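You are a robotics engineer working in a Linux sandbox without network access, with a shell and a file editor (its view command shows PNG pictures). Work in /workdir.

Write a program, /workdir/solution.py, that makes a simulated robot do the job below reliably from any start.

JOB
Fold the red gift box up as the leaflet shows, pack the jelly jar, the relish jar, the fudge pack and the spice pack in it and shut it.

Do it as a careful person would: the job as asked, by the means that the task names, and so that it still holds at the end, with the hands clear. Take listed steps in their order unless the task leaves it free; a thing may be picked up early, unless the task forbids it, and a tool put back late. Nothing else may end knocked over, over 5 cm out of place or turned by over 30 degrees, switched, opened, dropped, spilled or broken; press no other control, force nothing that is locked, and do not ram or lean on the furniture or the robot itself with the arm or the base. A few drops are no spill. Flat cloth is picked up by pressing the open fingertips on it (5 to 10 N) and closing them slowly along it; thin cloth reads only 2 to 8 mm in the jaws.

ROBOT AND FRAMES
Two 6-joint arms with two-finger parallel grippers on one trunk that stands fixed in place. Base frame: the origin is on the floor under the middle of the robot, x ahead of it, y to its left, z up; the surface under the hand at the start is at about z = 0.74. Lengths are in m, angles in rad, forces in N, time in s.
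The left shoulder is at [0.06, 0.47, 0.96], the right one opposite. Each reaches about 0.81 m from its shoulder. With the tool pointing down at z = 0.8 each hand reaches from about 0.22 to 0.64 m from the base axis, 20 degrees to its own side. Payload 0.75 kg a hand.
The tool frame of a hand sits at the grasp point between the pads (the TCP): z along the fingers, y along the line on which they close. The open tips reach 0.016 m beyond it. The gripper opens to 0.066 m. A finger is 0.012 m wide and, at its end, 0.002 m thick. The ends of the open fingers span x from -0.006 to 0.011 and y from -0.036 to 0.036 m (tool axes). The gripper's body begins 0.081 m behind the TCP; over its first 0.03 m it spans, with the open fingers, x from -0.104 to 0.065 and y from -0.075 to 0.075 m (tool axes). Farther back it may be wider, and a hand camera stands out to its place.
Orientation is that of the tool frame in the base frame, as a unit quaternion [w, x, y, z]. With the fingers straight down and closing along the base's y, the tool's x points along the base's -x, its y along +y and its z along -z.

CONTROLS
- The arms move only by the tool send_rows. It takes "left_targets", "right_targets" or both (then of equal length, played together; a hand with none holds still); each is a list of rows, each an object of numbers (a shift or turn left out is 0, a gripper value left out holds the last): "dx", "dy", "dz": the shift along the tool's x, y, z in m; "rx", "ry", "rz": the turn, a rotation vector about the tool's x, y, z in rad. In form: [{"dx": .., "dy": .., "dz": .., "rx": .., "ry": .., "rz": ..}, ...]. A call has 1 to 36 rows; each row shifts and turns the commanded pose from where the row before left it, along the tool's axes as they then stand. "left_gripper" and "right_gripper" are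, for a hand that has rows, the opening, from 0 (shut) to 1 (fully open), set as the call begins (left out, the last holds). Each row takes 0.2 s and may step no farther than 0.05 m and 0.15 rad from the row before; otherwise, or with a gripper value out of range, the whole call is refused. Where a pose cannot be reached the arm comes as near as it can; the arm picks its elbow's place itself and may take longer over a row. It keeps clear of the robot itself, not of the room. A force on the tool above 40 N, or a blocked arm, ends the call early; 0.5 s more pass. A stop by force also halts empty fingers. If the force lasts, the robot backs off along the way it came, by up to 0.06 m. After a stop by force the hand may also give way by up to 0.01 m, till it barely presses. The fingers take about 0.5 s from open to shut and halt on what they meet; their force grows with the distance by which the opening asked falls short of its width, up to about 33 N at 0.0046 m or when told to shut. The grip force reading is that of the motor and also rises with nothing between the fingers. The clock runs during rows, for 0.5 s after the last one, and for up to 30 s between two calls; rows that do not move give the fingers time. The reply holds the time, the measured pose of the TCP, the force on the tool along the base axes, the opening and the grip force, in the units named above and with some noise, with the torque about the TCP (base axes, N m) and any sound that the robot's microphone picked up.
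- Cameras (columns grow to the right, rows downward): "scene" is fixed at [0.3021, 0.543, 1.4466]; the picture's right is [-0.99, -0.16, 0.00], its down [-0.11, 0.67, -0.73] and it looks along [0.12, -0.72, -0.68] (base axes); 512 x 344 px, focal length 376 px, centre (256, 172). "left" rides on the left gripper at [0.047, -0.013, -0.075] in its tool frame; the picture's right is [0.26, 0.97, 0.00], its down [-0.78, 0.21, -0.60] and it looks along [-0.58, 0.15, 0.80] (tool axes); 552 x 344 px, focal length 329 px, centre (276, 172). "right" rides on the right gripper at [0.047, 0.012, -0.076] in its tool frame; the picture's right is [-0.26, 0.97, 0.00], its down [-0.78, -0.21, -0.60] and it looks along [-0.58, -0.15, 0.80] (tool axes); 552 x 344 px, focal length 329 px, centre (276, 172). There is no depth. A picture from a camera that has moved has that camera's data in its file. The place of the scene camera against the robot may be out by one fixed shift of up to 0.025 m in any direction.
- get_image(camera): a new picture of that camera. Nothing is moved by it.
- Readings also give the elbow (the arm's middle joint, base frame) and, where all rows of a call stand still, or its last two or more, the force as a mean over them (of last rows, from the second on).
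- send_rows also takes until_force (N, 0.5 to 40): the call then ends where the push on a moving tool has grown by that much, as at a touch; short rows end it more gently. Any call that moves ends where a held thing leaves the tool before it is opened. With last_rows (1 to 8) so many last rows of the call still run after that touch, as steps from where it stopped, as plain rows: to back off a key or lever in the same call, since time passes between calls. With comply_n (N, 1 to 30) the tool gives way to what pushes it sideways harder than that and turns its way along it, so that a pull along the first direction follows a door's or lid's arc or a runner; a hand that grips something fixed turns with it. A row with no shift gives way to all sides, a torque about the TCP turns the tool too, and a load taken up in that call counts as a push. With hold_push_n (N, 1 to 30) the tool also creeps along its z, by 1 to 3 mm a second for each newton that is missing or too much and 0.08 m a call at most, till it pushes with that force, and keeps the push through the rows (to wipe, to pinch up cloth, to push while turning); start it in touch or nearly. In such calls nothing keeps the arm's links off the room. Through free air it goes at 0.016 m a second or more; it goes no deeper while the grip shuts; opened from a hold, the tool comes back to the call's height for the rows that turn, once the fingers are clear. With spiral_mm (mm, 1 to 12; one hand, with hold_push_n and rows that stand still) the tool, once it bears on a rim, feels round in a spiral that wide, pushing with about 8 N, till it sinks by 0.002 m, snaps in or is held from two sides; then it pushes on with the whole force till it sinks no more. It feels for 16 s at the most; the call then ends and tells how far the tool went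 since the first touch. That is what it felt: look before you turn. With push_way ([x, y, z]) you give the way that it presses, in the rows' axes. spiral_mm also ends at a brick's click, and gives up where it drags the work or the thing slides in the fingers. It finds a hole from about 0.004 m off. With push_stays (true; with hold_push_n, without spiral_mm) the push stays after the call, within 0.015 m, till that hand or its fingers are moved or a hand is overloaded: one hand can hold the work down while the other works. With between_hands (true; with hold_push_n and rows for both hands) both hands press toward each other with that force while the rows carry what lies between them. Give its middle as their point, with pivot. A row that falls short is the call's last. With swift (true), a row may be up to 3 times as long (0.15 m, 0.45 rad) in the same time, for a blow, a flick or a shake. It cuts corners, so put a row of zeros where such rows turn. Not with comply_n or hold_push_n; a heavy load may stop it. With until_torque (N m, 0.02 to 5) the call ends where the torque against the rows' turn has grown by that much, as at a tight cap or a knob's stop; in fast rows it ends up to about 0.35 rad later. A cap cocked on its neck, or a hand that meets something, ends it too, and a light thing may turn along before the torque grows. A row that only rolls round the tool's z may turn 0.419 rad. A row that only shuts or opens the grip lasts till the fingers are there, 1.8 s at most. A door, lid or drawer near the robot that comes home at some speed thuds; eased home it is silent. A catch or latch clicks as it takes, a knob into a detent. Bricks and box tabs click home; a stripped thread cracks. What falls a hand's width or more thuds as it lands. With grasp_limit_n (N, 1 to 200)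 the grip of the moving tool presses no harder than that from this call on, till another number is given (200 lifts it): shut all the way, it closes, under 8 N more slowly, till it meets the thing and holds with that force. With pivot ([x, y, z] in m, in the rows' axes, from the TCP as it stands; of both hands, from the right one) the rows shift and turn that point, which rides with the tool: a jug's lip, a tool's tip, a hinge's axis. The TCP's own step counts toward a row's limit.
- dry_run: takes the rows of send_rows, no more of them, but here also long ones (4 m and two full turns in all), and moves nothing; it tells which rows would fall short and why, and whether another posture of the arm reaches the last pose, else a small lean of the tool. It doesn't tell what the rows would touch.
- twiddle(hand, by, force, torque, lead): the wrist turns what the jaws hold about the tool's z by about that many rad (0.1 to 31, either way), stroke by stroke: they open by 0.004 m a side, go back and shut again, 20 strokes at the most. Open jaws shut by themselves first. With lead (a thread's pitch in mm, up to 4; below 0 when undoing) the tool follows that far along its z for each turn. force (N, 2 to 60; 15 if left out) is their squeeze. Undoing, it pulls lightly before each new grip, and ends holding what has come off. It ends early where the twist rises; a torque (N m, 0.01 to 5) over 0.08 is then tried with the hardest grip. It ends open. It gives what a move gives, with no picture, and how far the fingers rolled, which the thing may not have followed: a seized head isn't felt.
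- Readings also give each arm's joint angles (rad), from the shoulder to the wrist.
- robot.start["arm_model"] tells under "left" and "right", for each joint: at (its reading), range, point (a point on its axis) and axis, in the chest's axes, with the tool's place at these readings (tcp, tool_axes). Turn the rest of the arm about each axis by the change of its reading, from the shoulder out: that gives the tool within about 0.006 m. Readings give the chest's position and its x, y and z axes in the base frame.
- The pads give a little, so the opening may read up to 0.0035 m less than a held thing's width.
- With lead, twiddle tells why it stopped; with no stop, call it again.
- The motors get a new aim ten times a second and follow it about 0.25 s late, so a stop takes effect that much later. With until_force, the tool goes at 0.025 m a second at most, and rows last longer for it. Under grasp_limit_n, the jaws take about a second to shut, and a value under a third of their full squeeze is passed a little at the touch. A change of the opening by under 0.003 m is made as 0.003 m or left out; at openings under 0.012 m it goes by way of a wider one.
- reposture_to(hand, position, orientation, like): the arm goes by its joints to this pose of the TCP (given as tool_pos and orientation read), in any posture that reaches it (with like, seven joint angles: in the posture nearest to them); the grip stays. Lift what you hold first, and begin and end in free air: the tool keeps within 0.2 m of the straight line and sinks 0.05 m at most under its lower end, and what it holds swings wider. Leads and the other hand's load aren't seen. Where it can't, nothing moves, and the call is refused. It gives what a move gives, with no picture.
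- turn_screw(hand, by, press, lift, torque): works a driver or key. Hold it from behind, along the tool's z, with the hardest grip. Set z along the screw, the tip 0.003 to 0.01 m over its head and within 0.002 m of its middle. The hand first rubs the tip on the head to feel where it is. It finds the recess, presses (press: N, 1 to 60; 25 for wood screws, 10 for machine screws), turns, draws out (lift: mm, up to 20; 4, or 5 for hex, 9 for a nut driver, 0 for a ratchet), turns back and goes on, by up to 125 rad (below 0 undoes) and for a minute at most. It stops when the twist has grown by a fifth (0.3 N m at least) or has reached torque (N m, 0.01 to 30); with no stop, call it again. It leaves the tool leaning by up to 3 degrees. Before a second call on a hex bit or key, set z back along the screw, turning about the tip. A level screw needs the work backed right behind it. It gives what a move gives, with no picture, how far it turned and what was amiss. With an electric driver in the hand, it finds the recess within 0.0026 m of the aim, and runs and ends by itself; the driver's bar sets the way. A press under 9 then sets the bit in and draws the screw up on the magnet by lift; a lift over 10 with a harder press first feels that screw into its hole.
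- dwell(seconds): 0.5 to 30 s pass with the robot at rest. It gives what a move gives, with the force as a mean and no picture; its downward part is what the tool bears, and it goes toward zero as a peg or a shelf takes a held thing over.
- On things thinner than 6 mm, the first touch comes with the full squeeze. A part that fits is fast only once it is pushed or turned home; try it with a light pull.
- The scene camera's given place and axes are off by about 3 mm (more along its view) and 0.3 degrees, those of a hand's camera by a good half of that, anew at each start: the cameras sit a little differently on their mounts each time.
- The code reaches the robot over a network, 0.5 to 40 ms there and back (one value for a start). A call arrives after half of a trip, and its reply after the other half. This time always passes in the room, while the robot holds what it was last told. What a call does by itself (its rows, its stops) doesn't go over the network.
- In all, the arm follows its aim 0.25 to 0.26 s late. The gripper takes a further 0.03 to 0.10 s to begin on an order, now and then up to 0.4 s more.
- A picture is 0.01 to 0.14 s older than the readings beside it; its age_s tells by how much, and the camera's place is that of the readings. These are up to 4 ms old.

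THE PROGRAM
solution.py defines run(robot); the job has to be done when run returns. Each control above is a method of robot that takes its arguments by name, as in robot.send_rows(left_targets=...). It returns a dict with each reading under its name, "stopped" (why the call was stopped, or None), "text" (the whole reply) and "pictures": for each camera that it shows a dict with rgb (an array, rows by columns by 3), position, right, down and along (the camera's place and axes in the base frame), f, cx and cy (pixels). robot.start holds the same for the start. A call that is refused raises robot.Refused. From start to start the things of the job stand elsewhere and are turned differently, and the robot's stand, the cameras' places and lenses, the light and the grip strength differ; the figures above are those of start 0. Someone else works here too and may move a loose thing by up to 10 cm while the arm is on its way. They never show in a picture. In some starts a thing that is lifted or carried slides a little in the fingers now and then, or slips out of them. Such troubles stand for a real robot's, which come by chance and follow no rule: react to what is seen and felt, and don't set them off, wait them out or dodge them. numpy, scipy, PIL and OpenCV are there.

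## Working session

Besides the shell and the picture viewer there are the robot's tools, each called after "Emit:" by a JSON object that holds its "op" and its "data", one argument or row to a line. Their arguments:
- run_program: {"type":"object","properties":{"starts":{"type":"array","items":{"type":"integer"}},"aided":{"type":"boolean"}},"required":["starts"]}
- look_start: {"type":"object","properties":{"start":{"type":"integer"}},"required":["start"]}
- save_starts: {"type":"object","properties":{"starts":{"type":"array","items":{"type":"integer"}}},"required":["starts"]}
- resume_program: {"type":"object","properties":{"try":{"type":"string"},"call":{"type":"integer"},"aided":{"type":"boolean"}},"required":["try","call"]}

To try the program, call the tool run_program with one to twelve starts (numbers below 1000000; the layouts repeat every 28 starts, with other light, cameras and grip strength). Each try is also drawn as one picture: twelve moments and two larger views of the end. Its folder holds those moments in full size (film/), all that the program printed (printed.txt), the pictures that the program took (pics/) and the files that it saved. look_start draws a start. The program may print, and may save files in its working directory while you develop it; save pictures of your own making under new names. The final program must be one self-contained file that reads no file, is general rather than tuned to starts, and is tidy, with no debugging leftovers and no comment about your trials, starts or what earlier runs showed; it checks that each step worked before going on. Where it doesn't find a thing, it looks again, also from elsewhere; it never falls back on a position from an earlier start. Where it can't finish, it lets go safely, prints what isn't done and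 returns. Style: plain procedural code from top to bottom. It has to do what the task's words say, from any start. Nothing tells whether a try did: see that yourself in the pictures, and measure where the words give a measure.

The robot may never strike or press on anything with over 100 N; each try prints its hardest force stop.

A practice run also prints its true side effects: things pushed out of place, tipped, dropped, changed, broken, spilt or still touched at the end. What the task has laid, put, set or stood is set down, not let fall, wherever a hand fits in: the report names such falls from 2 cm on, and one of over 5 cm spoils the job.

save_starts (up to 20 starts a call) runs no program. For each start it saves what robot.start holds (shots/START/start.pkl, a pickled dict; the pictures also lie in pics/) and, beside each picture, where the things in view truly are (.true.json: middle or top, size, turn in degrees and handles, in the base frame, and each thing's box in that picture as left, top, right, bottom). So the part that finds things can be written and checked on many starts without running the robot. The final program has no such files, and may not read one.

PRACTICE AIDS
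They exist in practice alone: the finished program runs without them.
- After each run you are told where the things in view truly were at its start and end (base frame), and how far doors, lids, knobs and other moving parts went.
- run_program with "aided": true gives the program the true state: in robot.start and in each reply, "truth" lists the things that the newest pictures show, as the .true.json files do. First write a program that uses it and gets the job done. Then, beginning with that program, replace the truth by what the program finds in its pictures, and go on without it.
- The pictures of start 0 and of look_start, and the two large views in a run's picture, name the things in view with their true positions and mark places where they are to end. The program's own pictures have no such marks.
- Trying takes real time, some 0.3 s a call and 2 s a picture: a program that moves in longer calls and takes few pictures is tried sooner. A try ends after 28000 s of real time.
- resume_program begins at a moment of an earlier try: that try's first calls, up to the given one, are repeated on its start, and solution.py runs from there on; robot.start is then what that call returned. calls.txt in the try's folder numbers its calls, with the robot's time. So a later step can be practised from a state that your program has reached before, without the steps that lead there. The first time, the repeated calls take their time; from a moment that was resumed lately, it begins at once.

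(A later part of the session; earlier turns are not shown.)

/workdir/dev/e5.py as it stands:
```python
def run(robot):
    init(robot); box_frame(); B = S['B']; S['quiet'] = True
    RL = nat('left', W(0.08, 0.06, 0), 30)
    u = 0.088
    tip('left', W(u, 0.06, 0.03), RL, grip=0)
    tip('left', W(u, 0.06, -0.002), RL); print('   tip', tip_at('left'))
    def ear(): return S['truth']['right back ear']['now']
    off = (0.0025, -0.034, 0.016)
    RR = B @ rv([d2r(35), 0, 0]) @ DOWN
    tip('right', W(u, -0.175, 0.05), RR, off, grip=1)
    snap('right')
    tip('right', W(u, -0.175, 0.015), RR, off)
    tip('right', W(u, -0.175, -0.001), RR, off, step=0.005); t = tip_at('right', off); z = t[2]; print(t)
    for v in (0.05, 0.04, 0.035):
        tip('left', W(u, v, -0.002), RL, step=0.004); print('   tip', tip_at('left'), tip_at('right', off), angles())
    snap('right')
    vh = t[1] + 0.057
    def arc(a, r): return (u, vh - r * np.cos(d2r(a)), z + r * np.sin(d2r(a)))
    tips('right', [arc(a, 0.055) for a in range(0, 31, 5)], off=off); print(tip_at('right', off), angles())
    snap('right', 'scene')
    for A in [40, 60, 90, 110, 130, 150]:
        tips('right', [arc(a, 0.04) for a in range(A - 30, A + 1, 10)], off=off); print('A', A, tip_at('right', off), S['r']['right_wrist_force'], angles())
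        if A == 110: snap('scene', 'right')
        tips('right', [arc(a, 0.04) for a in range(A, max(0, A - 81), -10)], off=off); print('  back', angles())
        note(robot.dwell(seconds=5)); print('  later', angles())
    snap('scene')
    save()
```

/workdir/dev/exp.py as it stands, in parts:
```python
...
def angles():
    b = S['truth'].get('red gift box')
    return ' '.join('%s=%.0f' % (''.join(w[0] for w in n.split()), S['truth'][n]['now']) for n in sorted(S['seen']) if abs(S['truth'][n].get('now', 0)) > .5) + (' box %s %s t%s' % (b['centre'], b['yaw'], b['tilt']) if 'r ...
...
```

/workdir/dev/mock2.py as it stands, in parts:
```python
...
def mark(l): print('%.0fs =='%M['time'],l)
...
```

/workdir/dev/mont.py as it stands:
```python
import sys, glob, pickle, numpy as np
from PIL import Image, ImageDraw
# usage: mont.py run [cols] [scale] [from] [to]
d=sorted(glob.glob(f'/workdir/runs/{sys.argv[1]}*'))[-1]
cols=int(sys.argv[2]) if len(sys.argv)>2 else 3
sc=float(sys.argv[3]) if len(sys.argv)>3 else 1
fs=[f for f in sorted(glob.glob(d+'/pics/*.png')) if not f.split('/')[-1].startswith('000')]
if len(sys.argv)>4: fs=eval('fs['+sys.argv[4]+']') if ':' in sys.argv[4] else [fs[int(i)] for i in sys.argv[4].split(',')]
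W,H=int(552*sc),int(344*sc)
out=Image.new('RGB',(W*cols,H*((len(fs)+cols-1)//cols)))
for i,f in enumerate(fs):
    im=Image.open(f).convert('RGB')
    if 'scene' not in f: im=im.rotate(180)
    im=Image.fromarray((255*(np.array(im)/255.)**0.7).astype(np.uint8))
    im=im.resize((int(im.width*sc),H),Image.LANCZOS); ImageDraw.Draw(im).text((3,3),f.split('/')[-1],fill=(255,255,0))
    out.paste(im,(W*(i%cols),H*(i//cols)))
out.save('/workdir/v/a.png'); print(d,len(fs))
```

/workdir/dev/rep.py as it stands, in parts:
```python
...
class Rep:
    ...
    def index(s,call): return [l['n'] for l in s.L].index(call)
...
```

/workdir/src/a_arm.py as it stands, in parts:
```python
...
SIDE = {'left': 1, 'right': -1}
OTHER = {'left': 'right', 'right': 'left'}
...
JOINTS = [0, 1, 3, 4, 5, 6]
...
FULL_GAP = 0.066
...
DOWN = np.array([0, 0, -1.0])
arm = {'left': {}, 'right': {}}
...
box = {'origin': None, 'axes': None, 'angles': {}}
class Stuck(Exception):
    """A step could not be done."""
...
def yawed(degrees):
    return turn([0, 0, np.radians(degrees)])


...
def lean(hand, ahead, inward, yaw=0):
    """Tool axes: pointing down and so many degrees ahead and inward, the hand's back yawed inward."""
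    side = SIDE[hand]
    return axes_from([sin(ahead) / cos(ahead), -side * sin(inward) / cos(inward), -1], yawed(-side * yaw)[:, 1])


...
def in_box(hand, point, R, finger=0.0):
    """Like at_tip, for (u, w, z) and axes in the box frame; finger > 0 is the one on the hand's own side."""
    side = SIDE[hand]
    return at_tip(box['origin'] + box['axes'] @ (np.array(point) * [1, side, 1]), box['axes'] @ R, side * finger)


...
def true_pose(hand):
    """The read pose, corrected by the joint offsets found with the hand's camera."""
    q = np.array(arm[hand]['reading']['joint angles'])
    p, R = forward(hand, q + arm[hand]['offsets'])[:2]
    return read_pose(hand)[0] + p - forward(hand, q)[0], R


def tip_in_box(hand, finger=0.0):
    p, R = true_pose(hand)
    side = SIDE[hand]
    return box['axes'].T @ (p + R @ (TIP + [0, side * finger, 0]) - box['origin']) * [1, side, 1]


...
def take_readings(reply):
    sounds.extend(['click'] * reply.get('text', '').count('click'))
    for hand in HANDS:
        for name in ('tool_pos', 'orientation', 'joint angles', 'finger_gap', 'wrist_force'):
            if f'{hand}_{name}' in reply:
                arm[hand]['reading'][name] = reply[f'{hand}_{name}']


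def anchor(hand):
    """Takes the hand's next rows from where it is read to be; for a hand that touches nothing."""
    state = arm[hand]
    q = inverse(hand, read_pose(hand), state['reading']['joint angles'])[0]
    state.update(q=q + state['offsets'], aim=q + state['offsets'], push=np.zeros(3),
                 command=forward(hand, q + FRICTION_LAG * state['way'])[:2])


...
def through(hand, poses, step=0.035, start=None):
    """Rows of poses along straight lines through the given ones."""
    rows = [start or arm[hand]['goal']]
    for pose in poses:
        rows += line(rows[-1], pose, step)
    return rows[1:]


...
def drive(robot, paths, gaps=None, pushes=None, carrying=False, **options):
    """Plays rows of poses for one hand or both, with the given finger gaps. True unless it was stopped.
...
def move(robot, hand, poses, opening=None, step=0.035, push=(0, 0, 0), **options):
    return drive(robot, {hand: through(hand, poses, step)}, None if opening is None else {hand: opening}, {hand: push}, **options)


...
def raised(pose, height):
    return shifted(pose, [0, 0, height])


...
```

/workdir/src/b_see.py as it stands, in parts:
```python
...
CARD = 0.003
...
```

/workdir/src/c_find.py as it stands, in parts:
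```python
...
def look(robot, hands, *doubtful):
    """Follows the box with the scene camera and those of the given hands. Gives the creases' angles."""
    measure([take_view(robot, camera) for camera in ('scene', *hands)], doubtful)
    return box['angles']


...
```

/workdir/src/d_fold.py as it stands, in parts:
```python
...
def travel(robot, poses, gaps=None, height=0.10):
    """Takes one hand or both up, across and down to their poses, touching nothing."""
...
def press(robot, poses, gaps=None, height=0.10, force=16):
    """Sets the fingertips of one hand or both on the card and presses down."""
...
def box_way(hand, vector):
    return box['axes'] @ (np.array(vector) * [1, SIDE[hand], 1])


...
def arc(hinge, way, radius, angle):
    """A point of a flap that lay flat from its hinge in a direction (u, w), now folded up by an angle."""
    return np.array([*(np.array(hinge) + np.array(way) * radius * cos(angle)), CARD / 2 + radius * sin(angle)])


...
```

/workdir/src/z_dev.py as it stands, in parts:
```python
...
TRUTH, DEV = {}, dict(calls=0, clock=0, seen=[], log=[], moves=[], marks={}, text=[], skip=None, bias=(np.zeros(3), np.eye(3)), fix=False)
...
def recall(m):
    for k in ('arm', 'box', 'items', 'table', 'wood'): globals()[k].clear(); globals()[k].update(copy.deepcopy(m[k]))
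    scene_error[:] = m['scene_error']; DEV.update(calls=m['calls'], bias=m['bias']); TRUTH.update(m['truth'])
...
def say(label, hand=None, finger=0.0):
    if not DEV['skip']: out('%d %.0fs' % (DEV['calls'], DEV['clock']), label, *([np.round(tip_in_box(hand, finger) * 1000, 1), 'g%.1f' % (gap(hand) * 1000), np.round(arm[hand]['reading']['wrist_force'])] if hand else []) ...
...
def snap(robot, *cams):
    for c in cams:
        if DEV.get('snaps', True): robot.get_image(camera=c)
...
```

```bash
cd /workdir; ls runs/044_start0/pics | sed -n 55,75p | tr '\n' ' '; python3 - <<'E'
import pickle,numpy as np
np.set_printoptions(precision=1,suppress=True,linewidth=200)
exec(open('/workdir/dev/rep.py').read())
for s,c in ((0,152),(5,162),(24,178),(1,160),(10,150),(12,172),(16,157),(2,146)):
    r=Rep('044_start%d'%s); M=pickle.load(open(r.d+'/moves.pkl','rb'))
    recall(r.L[r.index(c-2)])
    print('start',s,'off',np.round(arm['right']['offsets'][JOINTS]*1000))
    for m in M:
        if c-4<=m['n']<=c+1:
            take_readings(m['r']); p,R=true_pose('right'); g=m['goal']['right']
            print(m['n'],tip_in_box('right',.033)*1000,'other finger',tip_in_box('right',-.033)*1000,'z axis',np.degrees(box['axes'].T@R[:,2])[:2],np.array(m['r']['right_wrist_force']),'L',tip_in_box('left')*1000,np.array(m['r']['left_wrist_force']))
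E
```

```text
083_left.json 083_left.png 084_right.json 084_right.png 085_scene.json 085_scene.png 088_scene.json 088_scene.png 094_left.json 094_left.png 095_right.json 095_right.png 096_scene.json 096_scene.png 099_scene.json 099_scene.png 105_left.json 105_left.png 106_right.json 106_right.png 107_scene.json start 0 off [ 16.   4.   4. -47.   1.  13.]
148 [-139.05   31.62    6.81] other finger [-75.24  25.74  22.61] z axis [13.71  0.68] [0.4 1.4 4.5] L [-3.83 25.67  5.38] [-4.5  2.6 22.3]
151 [-134.45   33.65    0.51] other finger [-70.56  27.74  15.98] z axis [13.44  0.49] [ -8.5 -15.4  13.8] L [-3.71 25.78  5.27] [-4.1  3.  21.5]
152 [-127.81   32.06    0.12] other finger [-64.08  25.66  16.05] z axis [13.84  0.59] [-17.4 -12.1  13.8] L [-3.69 25.58  5.58] [ 4.1  2.4 20.2]
153 [-93.86  38.09  46.51] other finger [-29.9   33.11  61.99] z axis [13.48  0.09] [-3.6 -7.5 -2.4] L [-3.56 25.49  5.54] [-1.5  3.3 14.3]
start 5 off [ 26.   6. -12. -21. -18. -22.]
158 [-137.07   32.78    9.45] other finger [-73.19  26.96  24.99] z axis [13.53  0.24] [0.6 1.  3.5] L [-4.69 24.08  5.42] [-7.1  6.7 24.7]
161 [-138.18   32.29   -0.49] other finger [-74.33  26.59  15.21] z axis [13.58  1.14] [-5.8 -7.9 10.3] L [-4.65 24.04  5.43] [-6.6  6.2 23.1]
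162 [-130.98   30.54   -0.28] other finger [-67.35  23.3   15.7 ] z axis [13.82  1.27] [-17.5 -10.1  18.3] L [-4.64 23.62  5.34] [ 6.   2.5 22.1]
163 [-95.43  35.48  47.76] other finger [-31.52  30.2   63.41] z axis [13.57  0.71] [-5.3 -9.7 -0.5] L [-4.05 24.11  5.47] [-5.   5.8 15.8]
start 24 off [  0.   3.  -2. -29.  26.  70.]
174 [-138.99   32.85    6.59] other finger [-75.13  26.85  22.13] z axis [13.49  0.56] [-3.2 -8.1  2.6] L [-4.02 24.14  6.58] [ 4.2 -4.7 19.1]
177 [-137.66   30.29    2.05] other finger [-73.82  24.75  17.86] z axis [13.7   0.97] [-3.3 -2.7 11.1] L [-4.03 24.16  6.56] [ 4.7 -4.9 19.4]
178 [-130.95   30.35    1.88] other finger [-67.26  23.41  17.72] z axis [13.7   1.14] [-18.4 -13.4  13. ] L [-4.46 24.65  6.62] [ 2.   1.7 21.3]
179 [-94.16  35.64  47.16] other finger [-30.21  30.71  62.73] z axis [13.51  0.56] [-3.4 -6.1 -2.9] L [-4.22 24.48  6.57] [-4.7  4.4 16.3]
start 1 off [-19.   1.   2.  51.  -2.  35.]
156 [-135.91   33.31    6.82] other finger [-72.1   27.86  22.77] z axis [13.88  0.18] [ 0.8 -1.3  5.5] L [-3.73 24.54  6.02] [-1.9  1.3 22.5]
159 [-138.56   31.36   -0.48] other finger [-74.66  25.41  14.94] z axis [13.37  0.82] [-1.3 -0.8  9.5] L [-3.63 24.54  6.02] [-0.5  2.1 21.7]
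160 [-127.6    32.87   -0.57] other finger [-63.79  26.51  15.02] z axis [13.51  0.9 ] [-14.9 -10.5  10.5] L [-3.55 24.71  5.84] [ 5.3  3.4 21.2]
161 [-111.82   34.02   39.57] other finger [-47.8   26.92  53.92] z axis [12.56 -0.26] [-8.6 -9.7 -6. ] L [-2.94 24.1   6.  ] [ 0.3  1.2 13.9]
start 10 off [  2.  -3.  -4.   1. -19.  43.]
146 [-138.78   30.44    7.53] other finger [-75.    24.77  23.5 ] z axis [13.9   0.23] [1.  1.8 3.6] L [-3.94 26.31  3.87] [ 0.6 -2.3 17.2]
149 [-134.73   31.71    1.  ] other finger [-70.83  26.49  16.66] z axis [13.54  1.18] [-3.2 -6.6 11.6] L [-3.83 26.32  3.87] [ 1.4 -1.5 16.5]
150 [-128.27   30.56    0.91] other finger [-64.56  23.55  16.63] z axis [13.58  1.35] [-20.  -12.7  14.3] L [-4.01 26.48  3.67] [ 2.2  3.8 21.9]
151 [-108.62   34.46   40.85] other finger [-44.52  27.74  55.07] z axis [12.41 -0.02] [-10.4 -10.7  -1.6] L [-1.73 26.7   3.99] [-3.   4.  12.5]
start 12 off [-26.  -4.   7.  66.  10.  21.]
168 [-135.18   33.24    7.97] other finger [-71.42  27.69  24.1 ] z axis [14.01  0.51] [0.7 2.3 5.2] L [-4.53 24.26  4.29] [-5.3  4.7 24.4]
171 [-137.57   31.59    1.4 ] other finger [-73.79  25.22  17.12] z axis [13.61  1.02] [-5.  -8.9 16.1] L [-4.43 24.26  4.19] [-4.2  4.3 21.9]
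172 [-130.83   30.11    1.42] other finger [-67.3   21.45  17.05] z axis [13.54  1.17] [-18.4 -11.   17.5] L [-4.33 24.36  4.2 ] [ 5.2  1.5 20.4]
173 [-109.44   32.38   41.17] other finger [-45.35  25.24  55.25] z axis [12.28  0.21] [-8.  -7.4 -3.9] L [-2.03 25.52  4.28] [-0.9  2.4 11. ]
start 16 off [  4.   7. -10. -17.  12. -25.]
153 [-135.93   34.85    9.1 ] other finger [-72.09  29.22  24.87] z axis [13.72  0.2 ] [-0.2  0.2  4.7] L [-4.26 24.6   6.61] [-5.3  5.2 25.8]
156 [-134.72   33.32   -2.47] other finger [-70.89  27.78  13.36] z axis [13.69  1.21] [-0.4 -0.9  9.1] L [-4.16 24.6   6.61] [-5.4  3.8 25.6]
157 [-128.21   32.65   -2.23] other finger [-64.44  26.02  13.43] z axis [13.54  1.25] [-18.3 -13.7  13.3] L [-4.06 24.94  6.61] [-1.8  5.8 24.2]
158 [-107.73   34.92   40.68] other finger [-43.64  28.14  54.91] z axis [12.41  0.15] [-8.1 -8.2 -2.5] L [-2.1  23.71  6.6 ] [-1.8  3.5 12.2]
start 2 off [ 24.   5.   1. -81.  19. -49.]
142 [-140.13   34.25    7.08] other finger [-76.19  28.38  22.37] z axis [13.29  0.4 ] [-1.6 -3.5  3.9] L [-5.33 24.32  3.45] [-5.3  4.  20.5]
145 [-136.67   32.33    0.49] other finger [-72.89  26.69  16.49] z axis [13.86  0.98] [-6.4 -9.4 12.3] L [-5.25 24.33  3.43] [-4.3  3.3 20.5]
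146 [-126.16   31.39    0.25] other finger [-62.53  24.6   16.44] z axis [14.02  1.07] [-18.1 -10.5  13. ] L [-5.18 23.96  3.33] [ 7.2  0.1 20.1]
147 [-104.48   34.02   41.47] other finger [-40.52  27.48  56.38] z axis [13.01  0.02] [-1.6 -1.  -3.9] L [-2.49 23.65  4.15] [2.1 0.2 9.4]
```

```bash
cd /workdir; cat dev/mk.py; mkdir -p exp; cat > exp/e1.py <<'E'
DEV['fix']=True
def trial(robot, hand, w, force, R, angles, down=7, hold=0.7):
    hinge, way, length = (-0.064, w), (-1, 0), 0.065
    def tip(radius, a): return in_box(hand, arc(hinge, way, radius, a) - [0, 0, CARD / 2], R, FULL_GAP / 2)
    def inward(a): return box_way(hand, arc(hinge, way, 0, a) - arc(hinge, way, 1, a))
    holder = OTHER[hand]
    hp, weight = [arm[holder]['goal']], arm[holder]['push']
    travel(robot, {hand: raised(tip(length + 0.008, 0), 0.012)}, {hand: FULL_GAP}, 0.07)
    look(robot, [hand])
    move(robot, hand, [tip(length + 0.008, 0)] * 2, step=0.006, push=DOWN * 4)
    drive(robot, {hand: through(hand, [tip(length, 0)] * 3, 0.003), holder: hp}, None, {hand: DOWN * down + (force + 2) * inward(0), holder: weight - hold * force * inward(0)})
    snap(robot, hand); say('  butt F%d' % force, hand, 0.033)
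    for a in angles:
        push = force * inward(a)
        drive(robot, {hand: [tip(length, a)], holder: hp}, None, {hand: [push], holder: [weight - hold * push * [1, 1, 0]]})
        if a in (2, 6): snap(robot, hand)
        say('    a%d f=%.1f' % (a, TRUTH['front']['now']), hand, 0.033)
    away = [tip(length, angles[-1] / 2), tip(length + 0.012, 4)]
    drive(robot, {hand: through(hand, away, 0.012), holder: hp}, None, {holder: weight})
    anchor(hand)
    say('    off f=%.1f' % TRUTH['front']['now'])
def lift_front(robot, hand):
    other = OTHER[hand]
    press(robot, {other: in_box(other, (-0.005, 0.025, CARD), lean(other, 5, 40, 200))}, {other: 0}, 0.13, 17)
    R = yawed(-5 * SIDE[hand]) @ lean(hand, 14, 0, -90)
    trial(robot, hand, 0.03, 9, R, [0, 2, 4, 6, 9, 12, 15])
    trial(robot, hand, 0.03, 14, R, [0, 2, 4, 6, 9, 12, 15], 5)
    trial(robot, hand, 0.03, 9, yawed(-5 * SIDE[hand]) @ lean(hand, 25, 0, -90), [0, 2, 4, 6, 9, 12, 15])
    trial(robot, hand, 0.03, 9, yawed(-5 * SIDE[hand]) @ lean(hand, 5, 0, -90), [0, 2, 4, 6, 9, 12, 15])
    raise Stuck('exp')
def withdraw(robot): pass
E
EXTRA="$(cat exp/e1.py)" python3 dev/mk.py dev work 044_start0
```

```text
import sys, glob, pickle, base64, re
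# mk.py final | mk.py dev [mark run ...]   (env EXTRA: code appended)
import os
files=sorted(glob.glob('/workdir/src/*.py'))
if sys.argv[1]=='final':
    src=''.join(open(f).read() for f in files if 'z_dev' not in f)
    open('/workdir/solution.py','w').write(''.join(l for l in src.splitlines(True) if not l.rstrip().endswith('#dev')))
    sys.exit()
src=''.join(open(f).read() for f in files); blob=None
if len(sys.argv)>2:
    ms=[]
    for pre in sys.argv[3:]:
        for d in sorted(glob.glob(f'/workdir/runs/{pre}*')):
            m=pickle.load(open(d+'/marks.pkl','rb')).get(sys.argv[2])
            if m: ms.append(m); print('resume',d.split('/')[-1],m['calls'])
    blob=base64.b64encode(pickle.dumps(ms)).decode()
open('/workdir/solution.py','w').write(src+'\nRESUME = %r\nFROM = %r\n'%(blob,sys.argv[2] if blob else None)+os.environ.get('EXTRA','')+'\n')
resume 044_start0 145
```

Emit:
{"op": "resume_program", "data": {
  "try": "044_start0",
  "call": 145,
  "aided": true
}}

```text
start 0: the program ran to its end; ended at 244 s after 36 calls; force stops 1, the hardest at 40 N; side effects: gift box is still touched; picture: runs/045_start0/film.png
truly, at the start (base frame, m): red gift box middle [0.337, -0.051, 0.741], turned -105.0 degrees; jelly jar middle [0.534, 0.168, 0.76], turned 33.0 degrees; red gift box inside top [0.341, -0.052, 0.743], turned -105.0 degrees; relish jar middle [0.53, -0.334, 0.76], turned 94.0 degrees; fudge pack middle [0.661, 0.149, 0.75], turned -149.0 degrees; spice pack middle [0.619, -0.318, 0.75], turned 56.0 degrees; red gift box left outer wall middle [0.37, 0.076, 0.741], turned to 0.0 degrees (shut 90.0, open 0.0); red gift box left wall top middle [0.379, 0.11, 0.741], turned to 0.0 degrees (shut 90.0, open 0.0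); red gift box left front ear middle [0.276, 0.093, 0.741], turned to -0.0 degrees (shut 90.0, open 0.0); red gift box left inner wall middle [0.388, 0.145, 0.741], turned to 0.0 degrees (shut 90.0, open 0.0); red gift box right back ear middle [0.397, -0.195, 0.741], turned to 0.0 degrees (shut 90.0, open 0.0); red gift box right wall top middle [0.294, -0.212, 0.741], turned to 0.0 degrees (shut 90.0, open 0.0); red gift box right outer wall middle [0.304, -0.178, 0.741], turned to 0.0 degrees (shut 90.0, open 0.0); red gift box left back ear middle [0.46, 0.045, 0.741], turned to 0.0 degrees (shut 90.0, open 0.0); red gift box right inner wall middle [0.285, -0.246, 0.741], turned to 0.0 degrees (shut 90.0, open 0.0); red gift box front wall middle [0.244, -0.026, 0.741], turned to 0.0 degrees (shut 90.0, open 0.0)
truly, at the end (base frame, m): red gift box middle [0.425, -0.001, 0.741], turned -86.0 degrees; jelly jar middle [0.67, 0.24, 0.76], turned 27.0 degrees; red gift box inside top [0.429, -0.001, 0.743], turned -86.0 degrees; relish jar middle [0.53, -0.334, 0.76], turned 94.0 degrees; fudge pack middle [0.59, 0.24, 0.75], turned -174.0 degrees; spice pack middle [0.619, -0.318, 0.75], turned 56.0 degrees; red gift box front wall middle [0.329, -0.008, 0.742], turned to 1.2 degrees (shut 90.0, open 0.0); red gift box left outer wall middle [0.416, 0.13, 0.742], turned to 0.3 degrees (shut 90.0, open 0.0); red gift box back wall middle [0.496, 0.004, 0.773], turned to 77.2 degrees (shut 90.0, open 0.0); red gift box left back ear middle [0.485, 0.127, 0.773], turned to 5.1 degrees (shut 90.0, open 0.0); red gift box left front ear middle [0.321, 0.116, 0.743], turned to 0.9 degrees (shut 90.0, open 0.0); red gift box right front ear middle [0.339, -0.131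, 0.742], turned to 0.1 degrees (shut 90.0, open 0.0); red gift box left wall top middle [0.413, 0.165, 0.742], turned to -0.1 degrees (shut 90.0, open 0.0); red gift box lid middle [0.517, 0.005, 0.866], turned to 0.0 degrees (shut 90.0, open 0.0); red gift box left inner wall middle [0.411, 0.201, 0.742], turned to 0.0 degrees (shut 90.0, open 0.0); red gift box left lid wing middle [0.509, 0.116, 0.867], turned to 0.2 degrees (shut 90.0, open 0.0)
truly, parts that move: red gift box left outer wall turns from 90 (shut) to 0 (open) degrees: 0 at the start, 0 to 2.2 on the way, 0.3 at the end; red gift box left wall top turns from 90 (shut) to 0 (open) degrees: 0 at the start, -0.5 to 4.7 on the way, -0.1 at the end; red gift box left front ear turns from 90 (shut) to 0 (open) degrees: -0 at the start, -0 to 1 on the way, 0.9 at the end; red gift box left inner wall turns from 90 (shut) to 0 (open) degrees: 0 at the start, 0 to 1.2 on the way, 0 at the end; red gift box right back ear turns from 90 (shut) to 0 (open) degrees: 0 at the start, -1.2 to 0.1 on the way, -1.2 at the end; red gift box right wall top turns from 90 (shut) to 0 (open) degrees: 0 at the start, -0.5 to 0 on the way, -0.1 at the end; red gift box right outer wall turns from 90 (shut) to 0 (open) degrees: 0 at the start, 0 to 0.5 on the way, 0.3 at the end; red gift box left back ear turns from 90 (shut) to 0 (open) degrees: 0 at the start, -25.7 to 100.2 on the way, 5.1 at the end
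Stopped: the right hand cannot reach [ 0.31 -0.04  0.81]. Not done: fold the box; pack the jars and the packs; shut the lid.
```

```bash
cd /workdir; cat runs/045*/dev.txt | cut -c1-150
```

```text
   see 150 look share 0.87 err [ 0.7  2.2 -0. ] 
153 224s   butt F9 [-129.    32.4   -0.1] g66.0 [-15.  -6.  13.] back=78 lbe=5 | 421 -2 741 y0 t0
154 225s     a0 f=0.9 [-128.8   32.5    0.5] g66.0 [-14.  -9.  -4.] back=78 lbe=5 | 421 -2 741 y0 t0
156 226s     a2 f=1.0 [-128.7   32.7    1. ] g66.0 [-5.  8. -7.] back=78 lbe=5 | 421 -2 741 y1 t0
157 227s     a4 f=1.1 [-128.7   32.6    1.1] g66.0 [-6.  7. -8.] back=78 lbe=5 | 421 -2 741 y1 t0
159 227s     a6 f=1.9 [-128.7   32.9    1.9] g66.0 [ -7.   5. -11.] front=2 back=78 lbe=5 | 421 -2 741 y1 t0
160 228s     a9 f=4.3 [-128.7   32.8    4.7] g66.0 [ -5.   9. -11.] front=4 back=78 lbe=5 | 421 -2 741 y1 t0
161 229s     a12 f=6.1 [-128.5   32.9    6.6] g66.0 [ -5.   8. -11.] front=6 back=78 lbe=5 | 421 -2 741 y1 t0
162 230s     a15 f=8.3 [-125.8   35.9   10.4] g66.0 [-6.  2. -9.] front=8 back=78 lbe=5 | 422 -2 741 y2 t0
163 231s     off f=0.0 back=77 lbe=5 | 423 -2 741 y2 t0
   see 167 look share 0.90 err [ 0.7  2.3 -0.4] 
170 236s   butt F14 [-129.1   29.2    0.2] g66.0 [-23. -13.  12.] back=77 lbe=5 | 422 -2 741 y2 t0
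171 237s     a0 f=0.0 [-129.    29.3    0.3] g66.0 [-15.  -5.  -2.] back=77 lbe=5 | 422 -2 741 y2 t0
173 238s     a2 f=0.4 [-128.9   29.4    0.7] g66.0 [-16.  -6.  -5.] back=77 lbe=5 | 423 -2 741 y2 t0
174 238s     a4 f=0.6 [-128.6   29.6    1. ] g66.0 [-15.  -3.  -6.] back=77 lbe=5 | 423 -2 741 y2 t0
176 239s     a6 f=0.8 [-128.4   29.8    1.1] g66.0 [-11.   2.  -8.] back=77 lbe=5 | 423 -1 741 y2 t0
177 240s     a9 f=1.9 [-127.4   30.8    2.4] g66.0 [-10.   3.  -9.] front=2 back=77 lbe=5 | 424 -1 741 y3 t0
178 241s     a12 f=3.6 [-126.6   31.3    4.4] g66.0 [-10.   6. -11.] front=4 back=77 lbe=5 | 424 -1 741 y3 t0
179 241s     a15 f=5.5 [-125.5   31.9    6.5] g66.0 [ -8.   9. -10.] front=6 back=77 lbe=5 | 425 -1 741 y4 t0
180 242s     off f=1.2 back=77 lbe=5 | 425 -1 741 y4 t0
181 244s END back=77 lbe=5 | 425 -1 741 y4 t0
```

```bash
cd /workdir; cat dev/mock2.py | cut -c1-220; for s in 0 1 2 5 6 8 10 12 16 24 27; do grep -E "  held|== back" runs/044_start$s/dev.txt | head -2 | cut -c1-140 | tr '\n' ' '; echo " ear tries: $(sed -n '/== step1/,/== back/p' runs/044_start$s/dev.txt | grep -c butt)"; done
```

```text
"""Offline dry run of the whole dev solution on a layout: reach, joint steps, clearances."""
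import sys, json, pickle, numpy as np
exec(open('/workdir/solution.py').read())
frame=axes_from
exec(open('/workdir/dev/geo.py').read())
N=int(sys.argv[1]); WHAT=sys.argv[2] if len(sys.argv)>2 else 'all'
def parts(h):
    o=hand_parts(h,*arm[h]['goal'],gap(h))
    pts=forward(h,arm[h]['q'])[2]; o['fore']=cyl(pts[2],pts[4],0.035); o['upper']=cyl(pts[1],pts[2],0.045); return o
def panels(angles=None):
    pl=placements(box['origin'],box['axes'],box['angles'] if angles is None else angles)
    return {n:np.vstack([face(n,pl,0),face(n,pl,CARD)]) for n in PANELS}
def item_hulls():
    o={}
    for n,it in items.items():
        if n==M.get('held'): continue
        s=SIZES[n]
        o[n]=cyl(it['place'],it['place']+[0,0,s[2]],s[0]/2) if 'jar' in n else boxpts((-s[0]/2,s[0]/2),(-s[1]/2,s[1]/2),(0,s[2]))@yawed(it['yaw']).T+it['place']
    return o
M=dict(time=0,last=None)
def drive(robot,paths,gaps=None,pushes=None,**o):
    n=max(len(p) for p in paths.values()); M['time']+=0.2*n+0.5; who=[f.name for f in traceback.extract_stack()[-5:-1]]
    for h in gaps or {}:
        arm[h]['reading']['finger_gap']=gaps[h]
        if gaps[h]==0 and who[-2]=='pick': M['held']=M['name']; M['hh']=h; arm[h]['reading']['finger_gap']=SIZES[M['name']][1]
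        if gaps[h]==0 and who[-2]=='pinch': arm[h]['reading']['finger_gap']=0.002
        if who[-2]=='set_down':
            p,R=arm[h]['goal']; items[M['held']]=dict(place=np.r_[(p+R@PAD)[:2],TABLE],yaw=np.degrees(np.arctan2(R[1,1],R[0,1]))+90); M['held']=None
    if who[-2]=='roll_side': sounds.append('click')
    worst={}
    def w(k,v): worst[k]=min(worst.get(k,(999,)),v)
    for i in range(n):
        for h,ps in paths.items():
            pose=ps[min(i,len(ps)-1)]; q,miss=inverse(h,pose,arm[h]['q'])
            if miss>0.001: w((h,'UNREACHABLE',''),(-round(miss*1000),i))
            if np.abs(q-arm[h]['q']).max()>0.45: w((h,'JUMP',''),(-round(np.abs(q-arm[h]['q']).max()*100),i))
            if abs(q[5])<0.15: w((h,'q5',''),(round(abs(q[5])*100),i))
            low,high=np.array(arm[h]['model']['range']).T; mg=np.minimum(q-low,high-q); mg[2]=9
            if mg.min()<0.1: w((h,'lim%d'%mg.argmin(),''),(round(mg.min()*100),i))
            arm[h].update(q=q,goal=pose); arm[h]['reading'].update({'joint angles':q,'tool_pos':forward(h,q)[0],'wrist_force':[0,0,20]})
        P={h:parts(h) for h in HANDS}; found=[('hands',)+c for c in clear(P['left'],P['right'],0.012)]
        B=panels(M['angles'](i/max(n-1,1)) if M.get('angles') else None); I=item_hulls()
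        for h in paths:
            body={k:v for k,v in P[h].items() if k[:2] not in('f+','f-')}
            found+=[(h,)+c for c in clear(P[h],{'plat':PLAT},0.008)]
            found+=[(h,k,'table',round((v[:,2].min()-TABLE)*1000)) for k,v in body.items() if v[:,2].min()<TABLE+0.006]
            found+=[(h,)+c for c in clear(P[h] if 'travel' in who or M.get('stage') else body,B,0.005)]
            found+=[(h,)+c for c in clear(P[h],I,0.003)]
            if M.get('held') and h==M['hh']:
                p,R=arm[h]['goal']; c=p+R@PAD; s=SIZES[M['held']]; c=c-[0,0,0.022 if 'jar' in M['held'] else 0.013]
                H={'held':cyl(c,c+[0,0,s[2]],s[0]/2) if 'jar' in M['held'] else boxpts((-s[0]/2,s[0]/2),(-s[1]/2,s[1]/2),(0,s[2]))@yawed(np.degrees(np.arctan2(R[1,1],R[0,1]))+90).T+c}
                found+=[(h,)+c for c in clear(H,{**I,**{k:v for k,v in B.items() if k!='floor'}},0.004)]
        for f in found: w(f[:3],(f[3],i))
    M['angles']=None
    if worst: print('   ? %s %d rows'%('>'.join(x for x in who if x not in('<lambda>','g','move')),n),'; '.join('%s %s/%s %d@%d'%(k[0][0],abbr(k[1]),abbr(k[2]),*v) for k,v in worst.items()))
    return True
class Fake:
    Refused=KeyboardInterrupt
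    def __init__(s): s.start=pickle.load(open('/workdir/shots/%d/start.pkl'%N,'rb'))
    def dwell(s,seconds): M['time']+=seconds; return {}
robot=Fake(); set_up(robot)
anchor=lambda h:None; moving=lambda f:M.update(angles=f); snap=lambda *a:None; take_view=lambda *a:None; measure=lambda *a:1
true_pose=lambda h:arm[h]['goal']
def say(l,*a):
    if 'took' in l or 'drew' in l or 'sought' in l: print('%.0fs'%M['time'],l,a)
def mark(l): print('%.0fs =='%M['time'],l)
def look(robot,hands,*d):
    if 'front' in d and box['angles'].get('front')==12: box['angles']['front']=26
    for h in HANDS:
        if h+' inner' in d and box['angles'].get(h+' inner')==7: box['angles'][h+' inner']=25
    for n in CREASES: box['angles'].setdefault(n,0)
    return box['angles']
def find_box(robot,*d): views_from(robot,LOOKOUTS[:1]); return look(robot,[],*d)
def see_item(robot,hand,name,around,span=0): M['name']=name; return dict(items[name]) if span==0 else None
def seek_item(robot,name):
    views_from(robot,LOOKOUTS[:1]); h=hand_for(name); items[name]['place']=items[name]['place']+0.055*unit([0.3,SIDE[h]*table[h][0],TABLE]-items[name]['place'])
t=json.load(open('/workdir/shots/%d/pics/000_scene.true.json'%N)); t=t['things'] if isinstance(t,dict) else t
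for c in ('left','right'):
    u=json.load(open('/workdir/shots/%d/pics/000_%s.true.json'%(N,c))); t+=u['things'] if isinstance(u,dict) else u
note({'truth':t})
for n in SIZES:
    items[n]=dict(place=np.r_[TRUTH[n]['centre'][:2],TABLE],yaw=TRUTH[n]['yaw']) if n in TRUTH else dict(place=np.array([0.45,0.2,TABLE]),yaw=0)
o,B=truth_box(); box.update(origin=o,axes=B,angles=dict.fromkeys(CREASES,0))
for h in HANDS:
    used=max([0.235]+[SIDE[h]*i['place'][1] for i in items.values()]); table[h]=used,(used+0.035 if h=='right' and N in(6,8,10,12,13,19,24) else 0.45)
table['leaflet']=np.array([[1.1,0,TABLE]])
print('start',N,np.round(o[:2],3),round(box_yaw()),*['%s %.2f %.2f'%(n[:3],*i['place'][:2]) for n,i in items.items()])
try:
    views_from(robot,SURVEY if WHAT=='all' else SURVEY[-1:]); mark('survey')
    M['stage']=1; clear_table(robot); M['stage']=0; print('parked',*['%s %.2f %.2f %.0f'%(n[:3],*i['place'][:2],i['yaw']) for n,i in items.items()])
    if WHAT=='all': fold_tray(robot)
    else:
        find_box(robot); square_up(robot,FLAT_PLACE,True)
        box['origin']=np.array([0.43,0,TABLE]); box['angles'].update({'front':89,'back':90,**{h+n:90 for h in HANDS for n in(' outer',' top',' inner',' front ear',' back ear')}})
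    M['stage']=1; pack_all(robot); M['stage']=0
    if WHAT=='all': shut_lid(robot)
except Stuck as e: print('STUCK',e)
mark('end')
114 167s   held [ 37.2 112.4  41.4] g1.8 [ 5. -3. -4.] back=140 lbe=-26 | 361 0 743 y-9 t1 122 180s == back back=80? lbe=5? | 383 -11 741 y1 t0  ear tries: 1
132 209s   held [ 35.3 112.1  38.6] g2.0 [ 4. -4. -4.] front=2 back=140 lbe=-27 | 347 -27 744 y-1 t2 140 222s == back front=2? back=80? lbe=5? | 348 -23 741 y-3 t0  ear tries: 3
111 170s   held [ 37.1 113.1  39.8] g2.0 [ 4. -3. -4.] front=2 back=140 lbe=-26 | 359 3 744 y-5 t2 119 183s == back front=2? back=81? lbe=6? | 366 1 741 y-3 t0  ear tries: 1
127 186s   held [ 36.9 113.4  38.8] g2.0 [ 4. -2. -4.] front=2 back=139 lbe=-27 | 350 -4 743 y-5 t2 135 199s == back back=80? lbe=6? | 363 -9 741 y0 t0  ear tries: 1
113 177s   held [ 37.8 113.9  38.8] g2.0 [ 2. -0. -4.] back=136 lbe=-19 | 326 10 743 y-16 t2 121 190s == back back=78? lbe=7? | 359 -5 741 y0 t0  ear tries: 2
129 194s   held [ 38.1 114.3  38.2] g1.9 [ 5. -2. -4.] front=2 back=139 lbe=-25 | 356 18 743 y-12 t2 137 208s == back front=2? back=79? lbe=6? | 373 10 741 y-4 t0  ear tries: 1
125 190s   held [ 37.3 112.2  41.4] g2.0 [ 4. -2. -4.] front=2 back=140 lbe=-28 | 356 13 744 y-9 t2 133 203s == back back=80? lbe=6? | 361 10 741 y-7 t0  ear tries: 1
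127 204s   held [ 35.7 110.7  38.8] g1.9 [ 4. -2. -3.] front=2 back=140 lbe=-28 | 355 10 744 y-7 t3 135 217s == back back=80? lbe=6 | 352 18 741 y-12 t0  ear tries: 2
112 172s   held [ 36.3 114.6  38.5] g1.9 [ 5. -1. -4.] front=2 back=138 lbe=-23 | 333 0 744 y-8 t2 120 186s == back front=2? back=78? lbe=6? | 361 -9 742 y4 t0  ear tries: 2
143 212s   held [ 37.7 114.6  38.5] g1.9 [ 5. -2. -5.] back=137 lbe=-22 | 335 22 743 y-16 t1 151 225s == back back=78? lbe=6? | 363 12 741 y-5 t0  ear tries: 1
137 219s   held [ 37.8 113.8  39.5] g1.9 [ 5. -2. -4.] front=2 back=139 lbe=-26 | 352 4 744 y-8 t2 145 233s == back front=2? back=80? lbe=6? | 360 1 741 y-5 t0  ear tries: 3
```

```bash
cd /workdir; for s in 1 6 12 16 27; do echo "== $s"; sed -n '/== step1/,/== back/p' runs/044_start$s/dev.txt | grep -E "butt|  up|lbe[+-]|pinch|!" | cut -c1-130; done; echo SIDES; for s in 2 6 8 10 12 16 27; do echo "== $s"; sed -n '/== rears/,/== step2/p' runs/044_start$s/dev.txt | grep -A1 -E "butt" | grep -E "  up" | sed -e 's/front=[0-9?]*//; s/back=[0-9?]*//' | cut -c1-130; done
```

```text
== 1
95 124s   butt [ 91.8 151.3   1.5] g66.0 [-8. 20. 14.]  | 285 -5 742 y2 t0
97 128s   up [91.8 84.  53. ] g66.0 [-8. 10.  2.]  | 278 -25 742 y3 t0
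   see 101 look share 0.87 err [-0.  -0.3  0.5] *lbe+3
106 146s   butt [ 91.  152.4   1.6] g66.0 [-6. 18. 13.]  | 279 -26 742 y3 t0
108 150s   up [90.5 86.9 49.5] g66.0 [-9. 10.  2.] lbe=14 | 279 -29 742 y4 t0
   see 112 look share 0.87 err [ 1.   0.2 -0.3] *lbe+4
   ! call 117 ['fold_back_wall', 'take_back_ear', 'prise'] ['stopped in row 4 (left hand): the force on the tool passed its limit 
117 168s   butt [ 89.2 156.5   1.7] g65.7 [ 2. -2. -0.] lbe=14 | 280 -29 742 y4 t0
119 172s   up [91.9 91.4 47.6] g66.0 [-8. 12.  1.] lbe=93 | 280 -29 742 y4 t0
   see 123 look share 0.88 err [ 0.3  0.2 -0.2] *lbe+1
127 185s   pinch [103.2 106.8  18.4] g1.7 [-2.  3.  5.] lbe=46 | 280 -29 742 y4 t0
== 6
87 114s   butt [ 91.3 153.5   0.1] g66.0 [-7. 19.  7.]  | 280 3 742 y0 t0
89 118s   up [92.2 87.7 48.2] g66.0 [-10.  11.   2.]  | 278 -3 742 y1 t0
   see 93 look share 0.84 err [-1.4 -0.4  0.5] *lbe-3
98 136s   butt [ 88.4 152.7   0.2] g66.0 [-7. 19. 12.]  | 278 -3 742 y1 t0
100 140s   up [91.1 88.5 50.7] g66.0 [-8. 12.  2.] lbe=96 | 277 -4 742 y1 t0
   see 104 look share 0.86 err [ 0.7 -0.7  0.4] *lbe+2
108 153s   pinch [106.  109.9  17.3] g2.0 [-13.   7.   6.] lbe=48 | 277 -4 742 y1 t0
== 12
101 140s   butt [ 89.7 154.6  -0. ] g66.0 [-6. 17. 13.]  | 283 10 741 y-3 t0
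103 144s   up [90.4 88.6 48.8] g66.0 [-8. 10.  2.] lbe=21 | 284 7 742 y-4 t0
   see 107 look share 0.80 err [0.4 0.  0.4] *lbe+0
112 163s   butt [ 77.2 135.9  -0.2] g66.0 [-5.  8.  4.] lbe=31 | 284 7 742 y-4 t0
114 167s   up [91.8 89.9 51.5] g66.0 [-8. 10.  2.] lbe=97 | 284 8 742 y-4 t0
   see 118 look share 0.79 err [ 0.2  0.2 -0. ] *lbe+3
122 180s   pinch [103.9 108.   16.8] g1.8 [-5.  5.  6.] lbe=47 | 284 8 742 y-4 t0
== 16
86 109s   butt [ 92.5 154.2   1.4] g66.0 [-9. 20. 13.]  | 279 -3 742 y2 t0
88 113s   up [91.6 87.8 51. ] g65.7 [-9. 10.  2.] lbe=3 | 277 -7 742 y3 t0
   see 92 look share 0.89 err [ 1.  -0.8 -0.3] *lbe-3
97 131s   butt [ 88.  153.4   1.4] g66.0 [-9. 20. 15.] lbe=3 | 277 -7 742 y3 t0
99 135s   up [92.5 88.8 48.2] g66.0 [-8. 10.  2.] lbe=98 | 277 -8 742 y3 t0
   see 103 look share 0.90 err [ 1.4 -1.3 -0.2] *lbe+1
107 148s   pinch [103.7 108.5  17.6] g1.9 [-12.   6.   7.] lbe=48 | 277 -8 742 y3 t0
== 27
100 134s   butt [ 89.9 152.3  -0.2] g65.9 [-8. 18.  6.]  | 283 6 742 y-2 t0
102 138s   up [94.1 85.6 53.2] g65.9 [-9. 11.  0.]  | 283 4 742 y-2 t0
   see 106 look share 0.84 err [ 0.8  0.3 -0.4] *lbe+1
111 156s   butt [ 90.6 152.   -0.7] g65.9 [-8. 19. 13.]  | 284 3 741 y-2 t0
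113 160s   up [90.9 86.9 50. ] g65.9 [-10.  10.   0.] lbe=17 | 284 0 742 y-2 t0
   see 117 look share 0.84 err [ 0.2  0.7 -0.2] *lbe+2
122 178s   butt [ 80.  141.3  -0.8] g65.9 [-5. 11.  8.] lbe=23 | 284 0 742 y-2 t0
124 182s   up [91.3 90.  47.8] g65.9 [-9. 11.  2.] lbe=96 | 285 0 742 y-2 t0
   see 128 look share 0.81 err [ 0.1  0.7 -0.5] *lbe+3
132 195s   pinch [104.9 109.9  18. ] g1.9 [-12.   8.   6.] lbe=48 | 285 0 742 y-2 t0
SIDES
== 2
225 424s   up [-39.1 203.6  55.5] g65.9 [-10. -10.   2.]   lbe=87 ro=5 rt=17 ri=37 | 431 9 742 y3 t0
293 510s   up [-38.7 203.7  53.8] g65.9 [-8. 10.  2.]  lbe=87 lo=5 lt=15 li=38 rt=80 ri=100 | 428 7 742 y4 t0
== 6
228 427s   up [-37.8 211.6  53.2] g66.0 [ -6. -10.   2.]   lbe=86 rt=18 ri=32 | 431 1 741 y6 t0
== 8
254 460s   up [-36.7 212.7  52.3] g66.0 [-10. -13.   5.]   rbe=86 rt=18 ri=31 | 429 1 741 y2 t0
310 532s   up [-35.1 209.4  54.7] g66.0 [-12.  15.   8.]  lt=12 li=42 rt=81 ri=100 | 434 0 742 y3 t0
== 10
229 431s   up [-36.9 208.9  57.2] g66.0 [ -9. -12.   4.]   lfe=94 rt=15 ri=40 | 435 5 741 y6 t0
== 12
251 471s   up [-39.7 204.7  54.4] g66.0 [-9. -9.  2.]   lfe=94 rfe=87 ro=11 rt=25 ri=18 | 433 6 741 y5 t0
307 545s   up [-38.8 204.7  56.7] g66.0 [-11.  13.   8.]  lfe=94 lt=13 li=44 rt=81 ri=100 | 443 2 741 y7 t0
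== 16
236 437s   up [-40.  206.5  55.7] g66.0 [ -8. -10.   3.]   lfe=84 rfe=85 rt=26 ri=27 | 425 6 741 y5 t0
292 508s   up [-37.3 211.7  52.9] g66.0 [-11.  13.   7.]  lfe=84 lt=15 li=34 rt=83 ri=98 | 421 5 741 y7 t0
== 27
252 472s   up [-38.6 208.7  54.4] g65.9 [ -9. -11.   4.]   rfe=84 rt=34 ri=18 | 431 7 741 y4 t0
308 545s   up [-38.  205.7  56. ] g65.9 [-11.  12.   6.]  lt=19 li=36 rt=82 ri=99 | 435 2 741 y4 t0
```

```bash
cd /workdir; cat > exp/e2.py <<'E'
DEV['fix']=True
def trial(robot, hand, hinge, way, length, R, force, angles, name, down=7, hold=0.7, chunk=2):
    def tip(radius, a): return in_box(hand, arc(hinge, way, radius, a) - [0, 0, CARD / 2], R, FULL_GAP / 2)
    def inward(a): return box_way(hand, arc(hinge, way, 0, a) - arc(hinge, way, 1, a))
    holder = OTHER[hand]
    def rep(l): say('  %s f=%.1f H%s %s' % (l, TRUTH[name]['now'], np.round(tip_in_box(holder) * 1000, 1), np.round(arm[holder]['reading']['wrist_force'])), hand, 0.033)
    hp, weight = [arm[holder]['goal']], arm[holder]['push']
    travel(robot, {hand: raised(tip(length + 0.008, 0), 0.012)}, {hand: FULL_GAP}, 0.07)
    look(robot, [hand])
    move(robot, hand, [tip(length + 0.008, 0)] * 2, step=0.006, push=DOWN * 4)
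    rep('down')
    drive(robot, {hand: through(hand, [tip(length, 0)] * 3, 0.003), holder: hp}, None, {hand: DOWN * down + (force + 2) * inward(0), holder: weight - hold * force * inward(0)})
    snap(robot, hand); rep('butt F%d' % force)
    for i in range(0, len(angles), chunk):
        A = angles[i:i + chunk]; pushes = [force * np.interp(a, [30, 70], [1, 0]) * inward(a) for a in A]
        drive(robot, {hand: [tip(length, a) for a in A], holder: hp}, None, {hand: pushes, holder: [weight - hold * push * [1, 1, 0] for push in pushes]})
        snap(robot, hand); rep('  a%d' % A[-1])
    away = [tip(length + 0.004, angles[-1] / 2), tip(length + 0.02, 8)]
    drive(robot, {hand: through(hand, away, 0.012), holder: hp}, None, {holder: weight})
    anchor(hand)
    rep('off')
def take_back_ear(robot, hand):
    other, name = OTHER[hand], hand + ' back ear'
    press(robot, {other: in_box(other, (0.085, 0.085, CARD), lean(other, 10, 20))}, {other: 0}, force=18)
    mark('x')
    trial(robot, hand, (0.09, 0.095), (0, 1), 0.0595, lean(hand, 0, 14), 10, np.linspace(4, 100, 17)[:10], name)
    raise Stuck('exp')
def withdraw(robot): pass
E
EXTRA="$(cat exp/e2.py)" python3 dev/mk.py dev step1 044_start1
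```

```text
resume 044_start1 73
resume 044_start10 77
resume 044_start12 79
resume 044_start16 64
```

Emit:
{"op": "resume_program", "data": {
  "try": "044_start1",
  "call": 73,
  "aided": true
}}

```text
start 1: the program ran to its end; ended at 131 s after 34 calls; force stops 0; side effects: gift box back is still touched; picture: runs/046_start1/film.png
truly, at the start (base frame, m): red gift box middle [0.314, 0.014, 0.741], turned -66.0 degrees; jelly jar middle [0.642, 0.187, 0.76], turned 97.0 degrees; red gift box inside top [0.317, 0.016, 0.743], turned -66.0 degrees; relish jar middle [0.422, -0.269, 0.76], turned -130.0 degrees; fudge pack middle [0.393, 0.317, 0.75], turned -166.0 degrees; spice pack middle [0.576, -0.092, 0.75], turned -80.0 degrees; red gift box right outer wall middle [0.367, -0.106, 0.741], turned to 0.0 degrees (shut 90.0, open 0.0); red gift box right front ear middle [0.277, -0.138, 0.741], turned to -0.0 degrees (shut 90.0, open 0.0); red gift box right wall top middle [0.382, -0.138, 0.741], turned to 0.0 degrees (shut 90.0, open 0.0); red gift box right inner wall middle [0.396, -0.171, 0.741], turned to 0.0 degrees (shut 90.0, open 0.0); red gift box right back ear middle [0.451, -0.06, 0.741], turned to 0.0 degrees (shut 90.0, open 0.0); red gift box front wall middle [0.226, -0.025, 0.741], turned to 0.0 degrees (shut 90.0, open 0.0); red gift box back wall middle [0.402, 0.053, 0.741], turned to -0.0 degrees (shut 90.0, open 0.0); red gift box left back ear middle [0.35, 0.166, 0.741], turned to 0.0 degrees (shut 90.0, open 0.0); red gift box left wall top middle [0.246, 0.166, 0.741], turned to 0.0 degrees (shut 90.0, open 0.0); red gift box left outer wall middle [0.261, 0.134, 0.741], turned to 0.0 degrees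 (shut 90.0, open 0.0)
truly, at the end (base frame, m): red gift box middle [0.284, -0.01, 0.742], turned -87.0 degrees; jelly jar middle [0.642, 0.187, 0.76], turned 97.0 degrees; red gift box inside top [0.288, -0.01, 0.743], turned -87.0 degrees; relish jar middle [0.626, -0.195, 0.76], turned -110.0 degrees; fudge pack middle [0.5, 0.351, 0.75], turned -170.0 degrees; spice pack middle [0.586, -0.26, 0.75], turned 176.0 degrees; red gift box left back ear middle [0.373, 0.118, 0.742], turned to 0.0 degrees (shut 90.0, open 0.0); red gift box right back ear middle [0.385, -0.129, 0.742], turned to 0.1 degrees (shut 90.0, open 0.0); red gift box back wall middle [0.38, -0.005, 0.741], turned to 0.0 degrees (shut 90.0, open 0.0); red gift box right outer wall middle [0.29, -0.141, 0.742], turned to 0.1 degrees (shut 90.0, open 0.0); red gift box left lid wing middle [0.471, 0.11, 0.742], turned to 0.3 degrees (shut 90.0, open 0.0); red gift box left wall top middle [0.276, 0.157, 0.742], turned to -0.0 degrees (shut 90.0, open 0.0); red gift box left outer wall middle [0.278, 0.121, 0.742], turned to 0.0 degrees (shut 90.0, open 0.0); red gift box right lid wing middle [0.481, -0.112, 0.742], turned to 0.1 degrees (shut 90.0, open 0.0); red gift box left inner wall middle [0.275, 0.192, 0.742], turned to -0.0 degrees (shut 90.0, open 0.0); red gift box right wall top middle [0.291, -0.176, 0.742], turned to -0.0 degrees (shut 90.0, open 0.0)
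truly, parts that move: red gift box right outer wall turns from 90 (shut) to 0 (open) degrees: 0 at the start, 0 to 0.1 on the way, 0.1 at the end; red gift box right front ear turns from 90 (shut) to 0 (open) degrees: -0 at the start, -0 to -0 on the way, 0 at the end; red gift box right wall top turns from 90 (shut) to 0 (open) degrees: 0 at the start, 0 to 0 on the way, -0 at the end; red gift box right inner wall turns from 90 (shut) to 0 (open) degrees: 0 at the start, 0 to 0 on the way, -0 at the end; red gift box right back ear turns from 90 (shut) to 0 (open) degrees: 0 at the start, 0 to 0.1 on the way, 0.1 at the end; red gift box front wall turns from 90 (shut) to 0 (open) degrees: 0 at the start, 0 to 0 on the way, 0 at the end; red gift box back wall turns from 90 (shut) to 0 (open) degrees: -0 at the start, -0 to -0 on the way, 0 at the end; red gift box left back ear turns from 90 (shut) to 0 (open) degrees: 0 at the start, 0 to 6.8 on the way, 0 at the end
Stopped: exp. Not done: fold the box; pack the jars and the packs; shut the lid.
```

```bash
cd /workdir; cat runs/046*/dev.txt | cut -c1-170; python3 dev/mont.py 046 3 0.7 "-6:"
```

```text
   see 78 find_box share 0.94 err [-0.4  0.1 -0.2] 
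   see 88 find_box share 0.93 err [ 0.3  0.6 -0.5] 
88 114s   dragged  | 286 -6 742 y3 t0
90 118s == x  | 286 -6 742 y3 t0
   see 93 look share 0.87 err [ 0.8  0.3 -0.4] 
94 122s   down f=0.0 H[83.1 87.7  2.3] [ 2.  2. 19.] [ 90.5 163.1   2. ] g66.0 [-0. -0. 14.]  | 286 -6 742 y3 t0
96 124s   butt F10 f=0.0 H[82.2 85.8  2.8] [-1. -8.  7.] [ 90.5 152.    1.7] g66.0 [-9. 20. 13.]  | 286 -6 742 y3 t0
98 125s     a10 f=6.8 H[79.9 83.5  3. ] [-1. -6.  7.] [ 89.7 149.5   8.7] g66.0 [  2.   5. -10.] lbe=7 | 285 -8 741 y2 t0
100 126s     a22 f=0.0 H[78.1 81.3  2.8] [-2. -5.  7.] [ 78.4 133.8  22.1] g66.0 [ 0. -0. -8.]  | 284 -10 742 y3 t0
102 127s     a34 f=0.0 H[78.1 81.3  2.6] [ 4.  2. 11.] [ 80.3 132.5  31.4] g66.0 [-0. -1. -8.]  | 284 -10 742 y3 t0
104 128s     a46 f=0.0 H[78.  81.4  2.4] [ 1.  3. 12.] [ 84.5 130.9  39.5] g66.0 [-0. -0. -8.]  | 284 -10 742 y3 t0
106 129s     a58 f=0.0 H[78.  81.5  2.3] [-1.  2. 15.] [ 88.  124.3  49.1] g66.0 [-6.  7. -1.]  | 284 -10 742 y3 t0
107 131s   off f=0.0 H[78.  81.5  2.3] [ 1.  5. 20.] [ 93.4 171.5  13.5] g66.0 [ 2. -1.  4.]  | 284 -10 742 y3 t0
107 131s END  | 284 -10 742 y3 t0
/workdir/runs/046_start1 6
```

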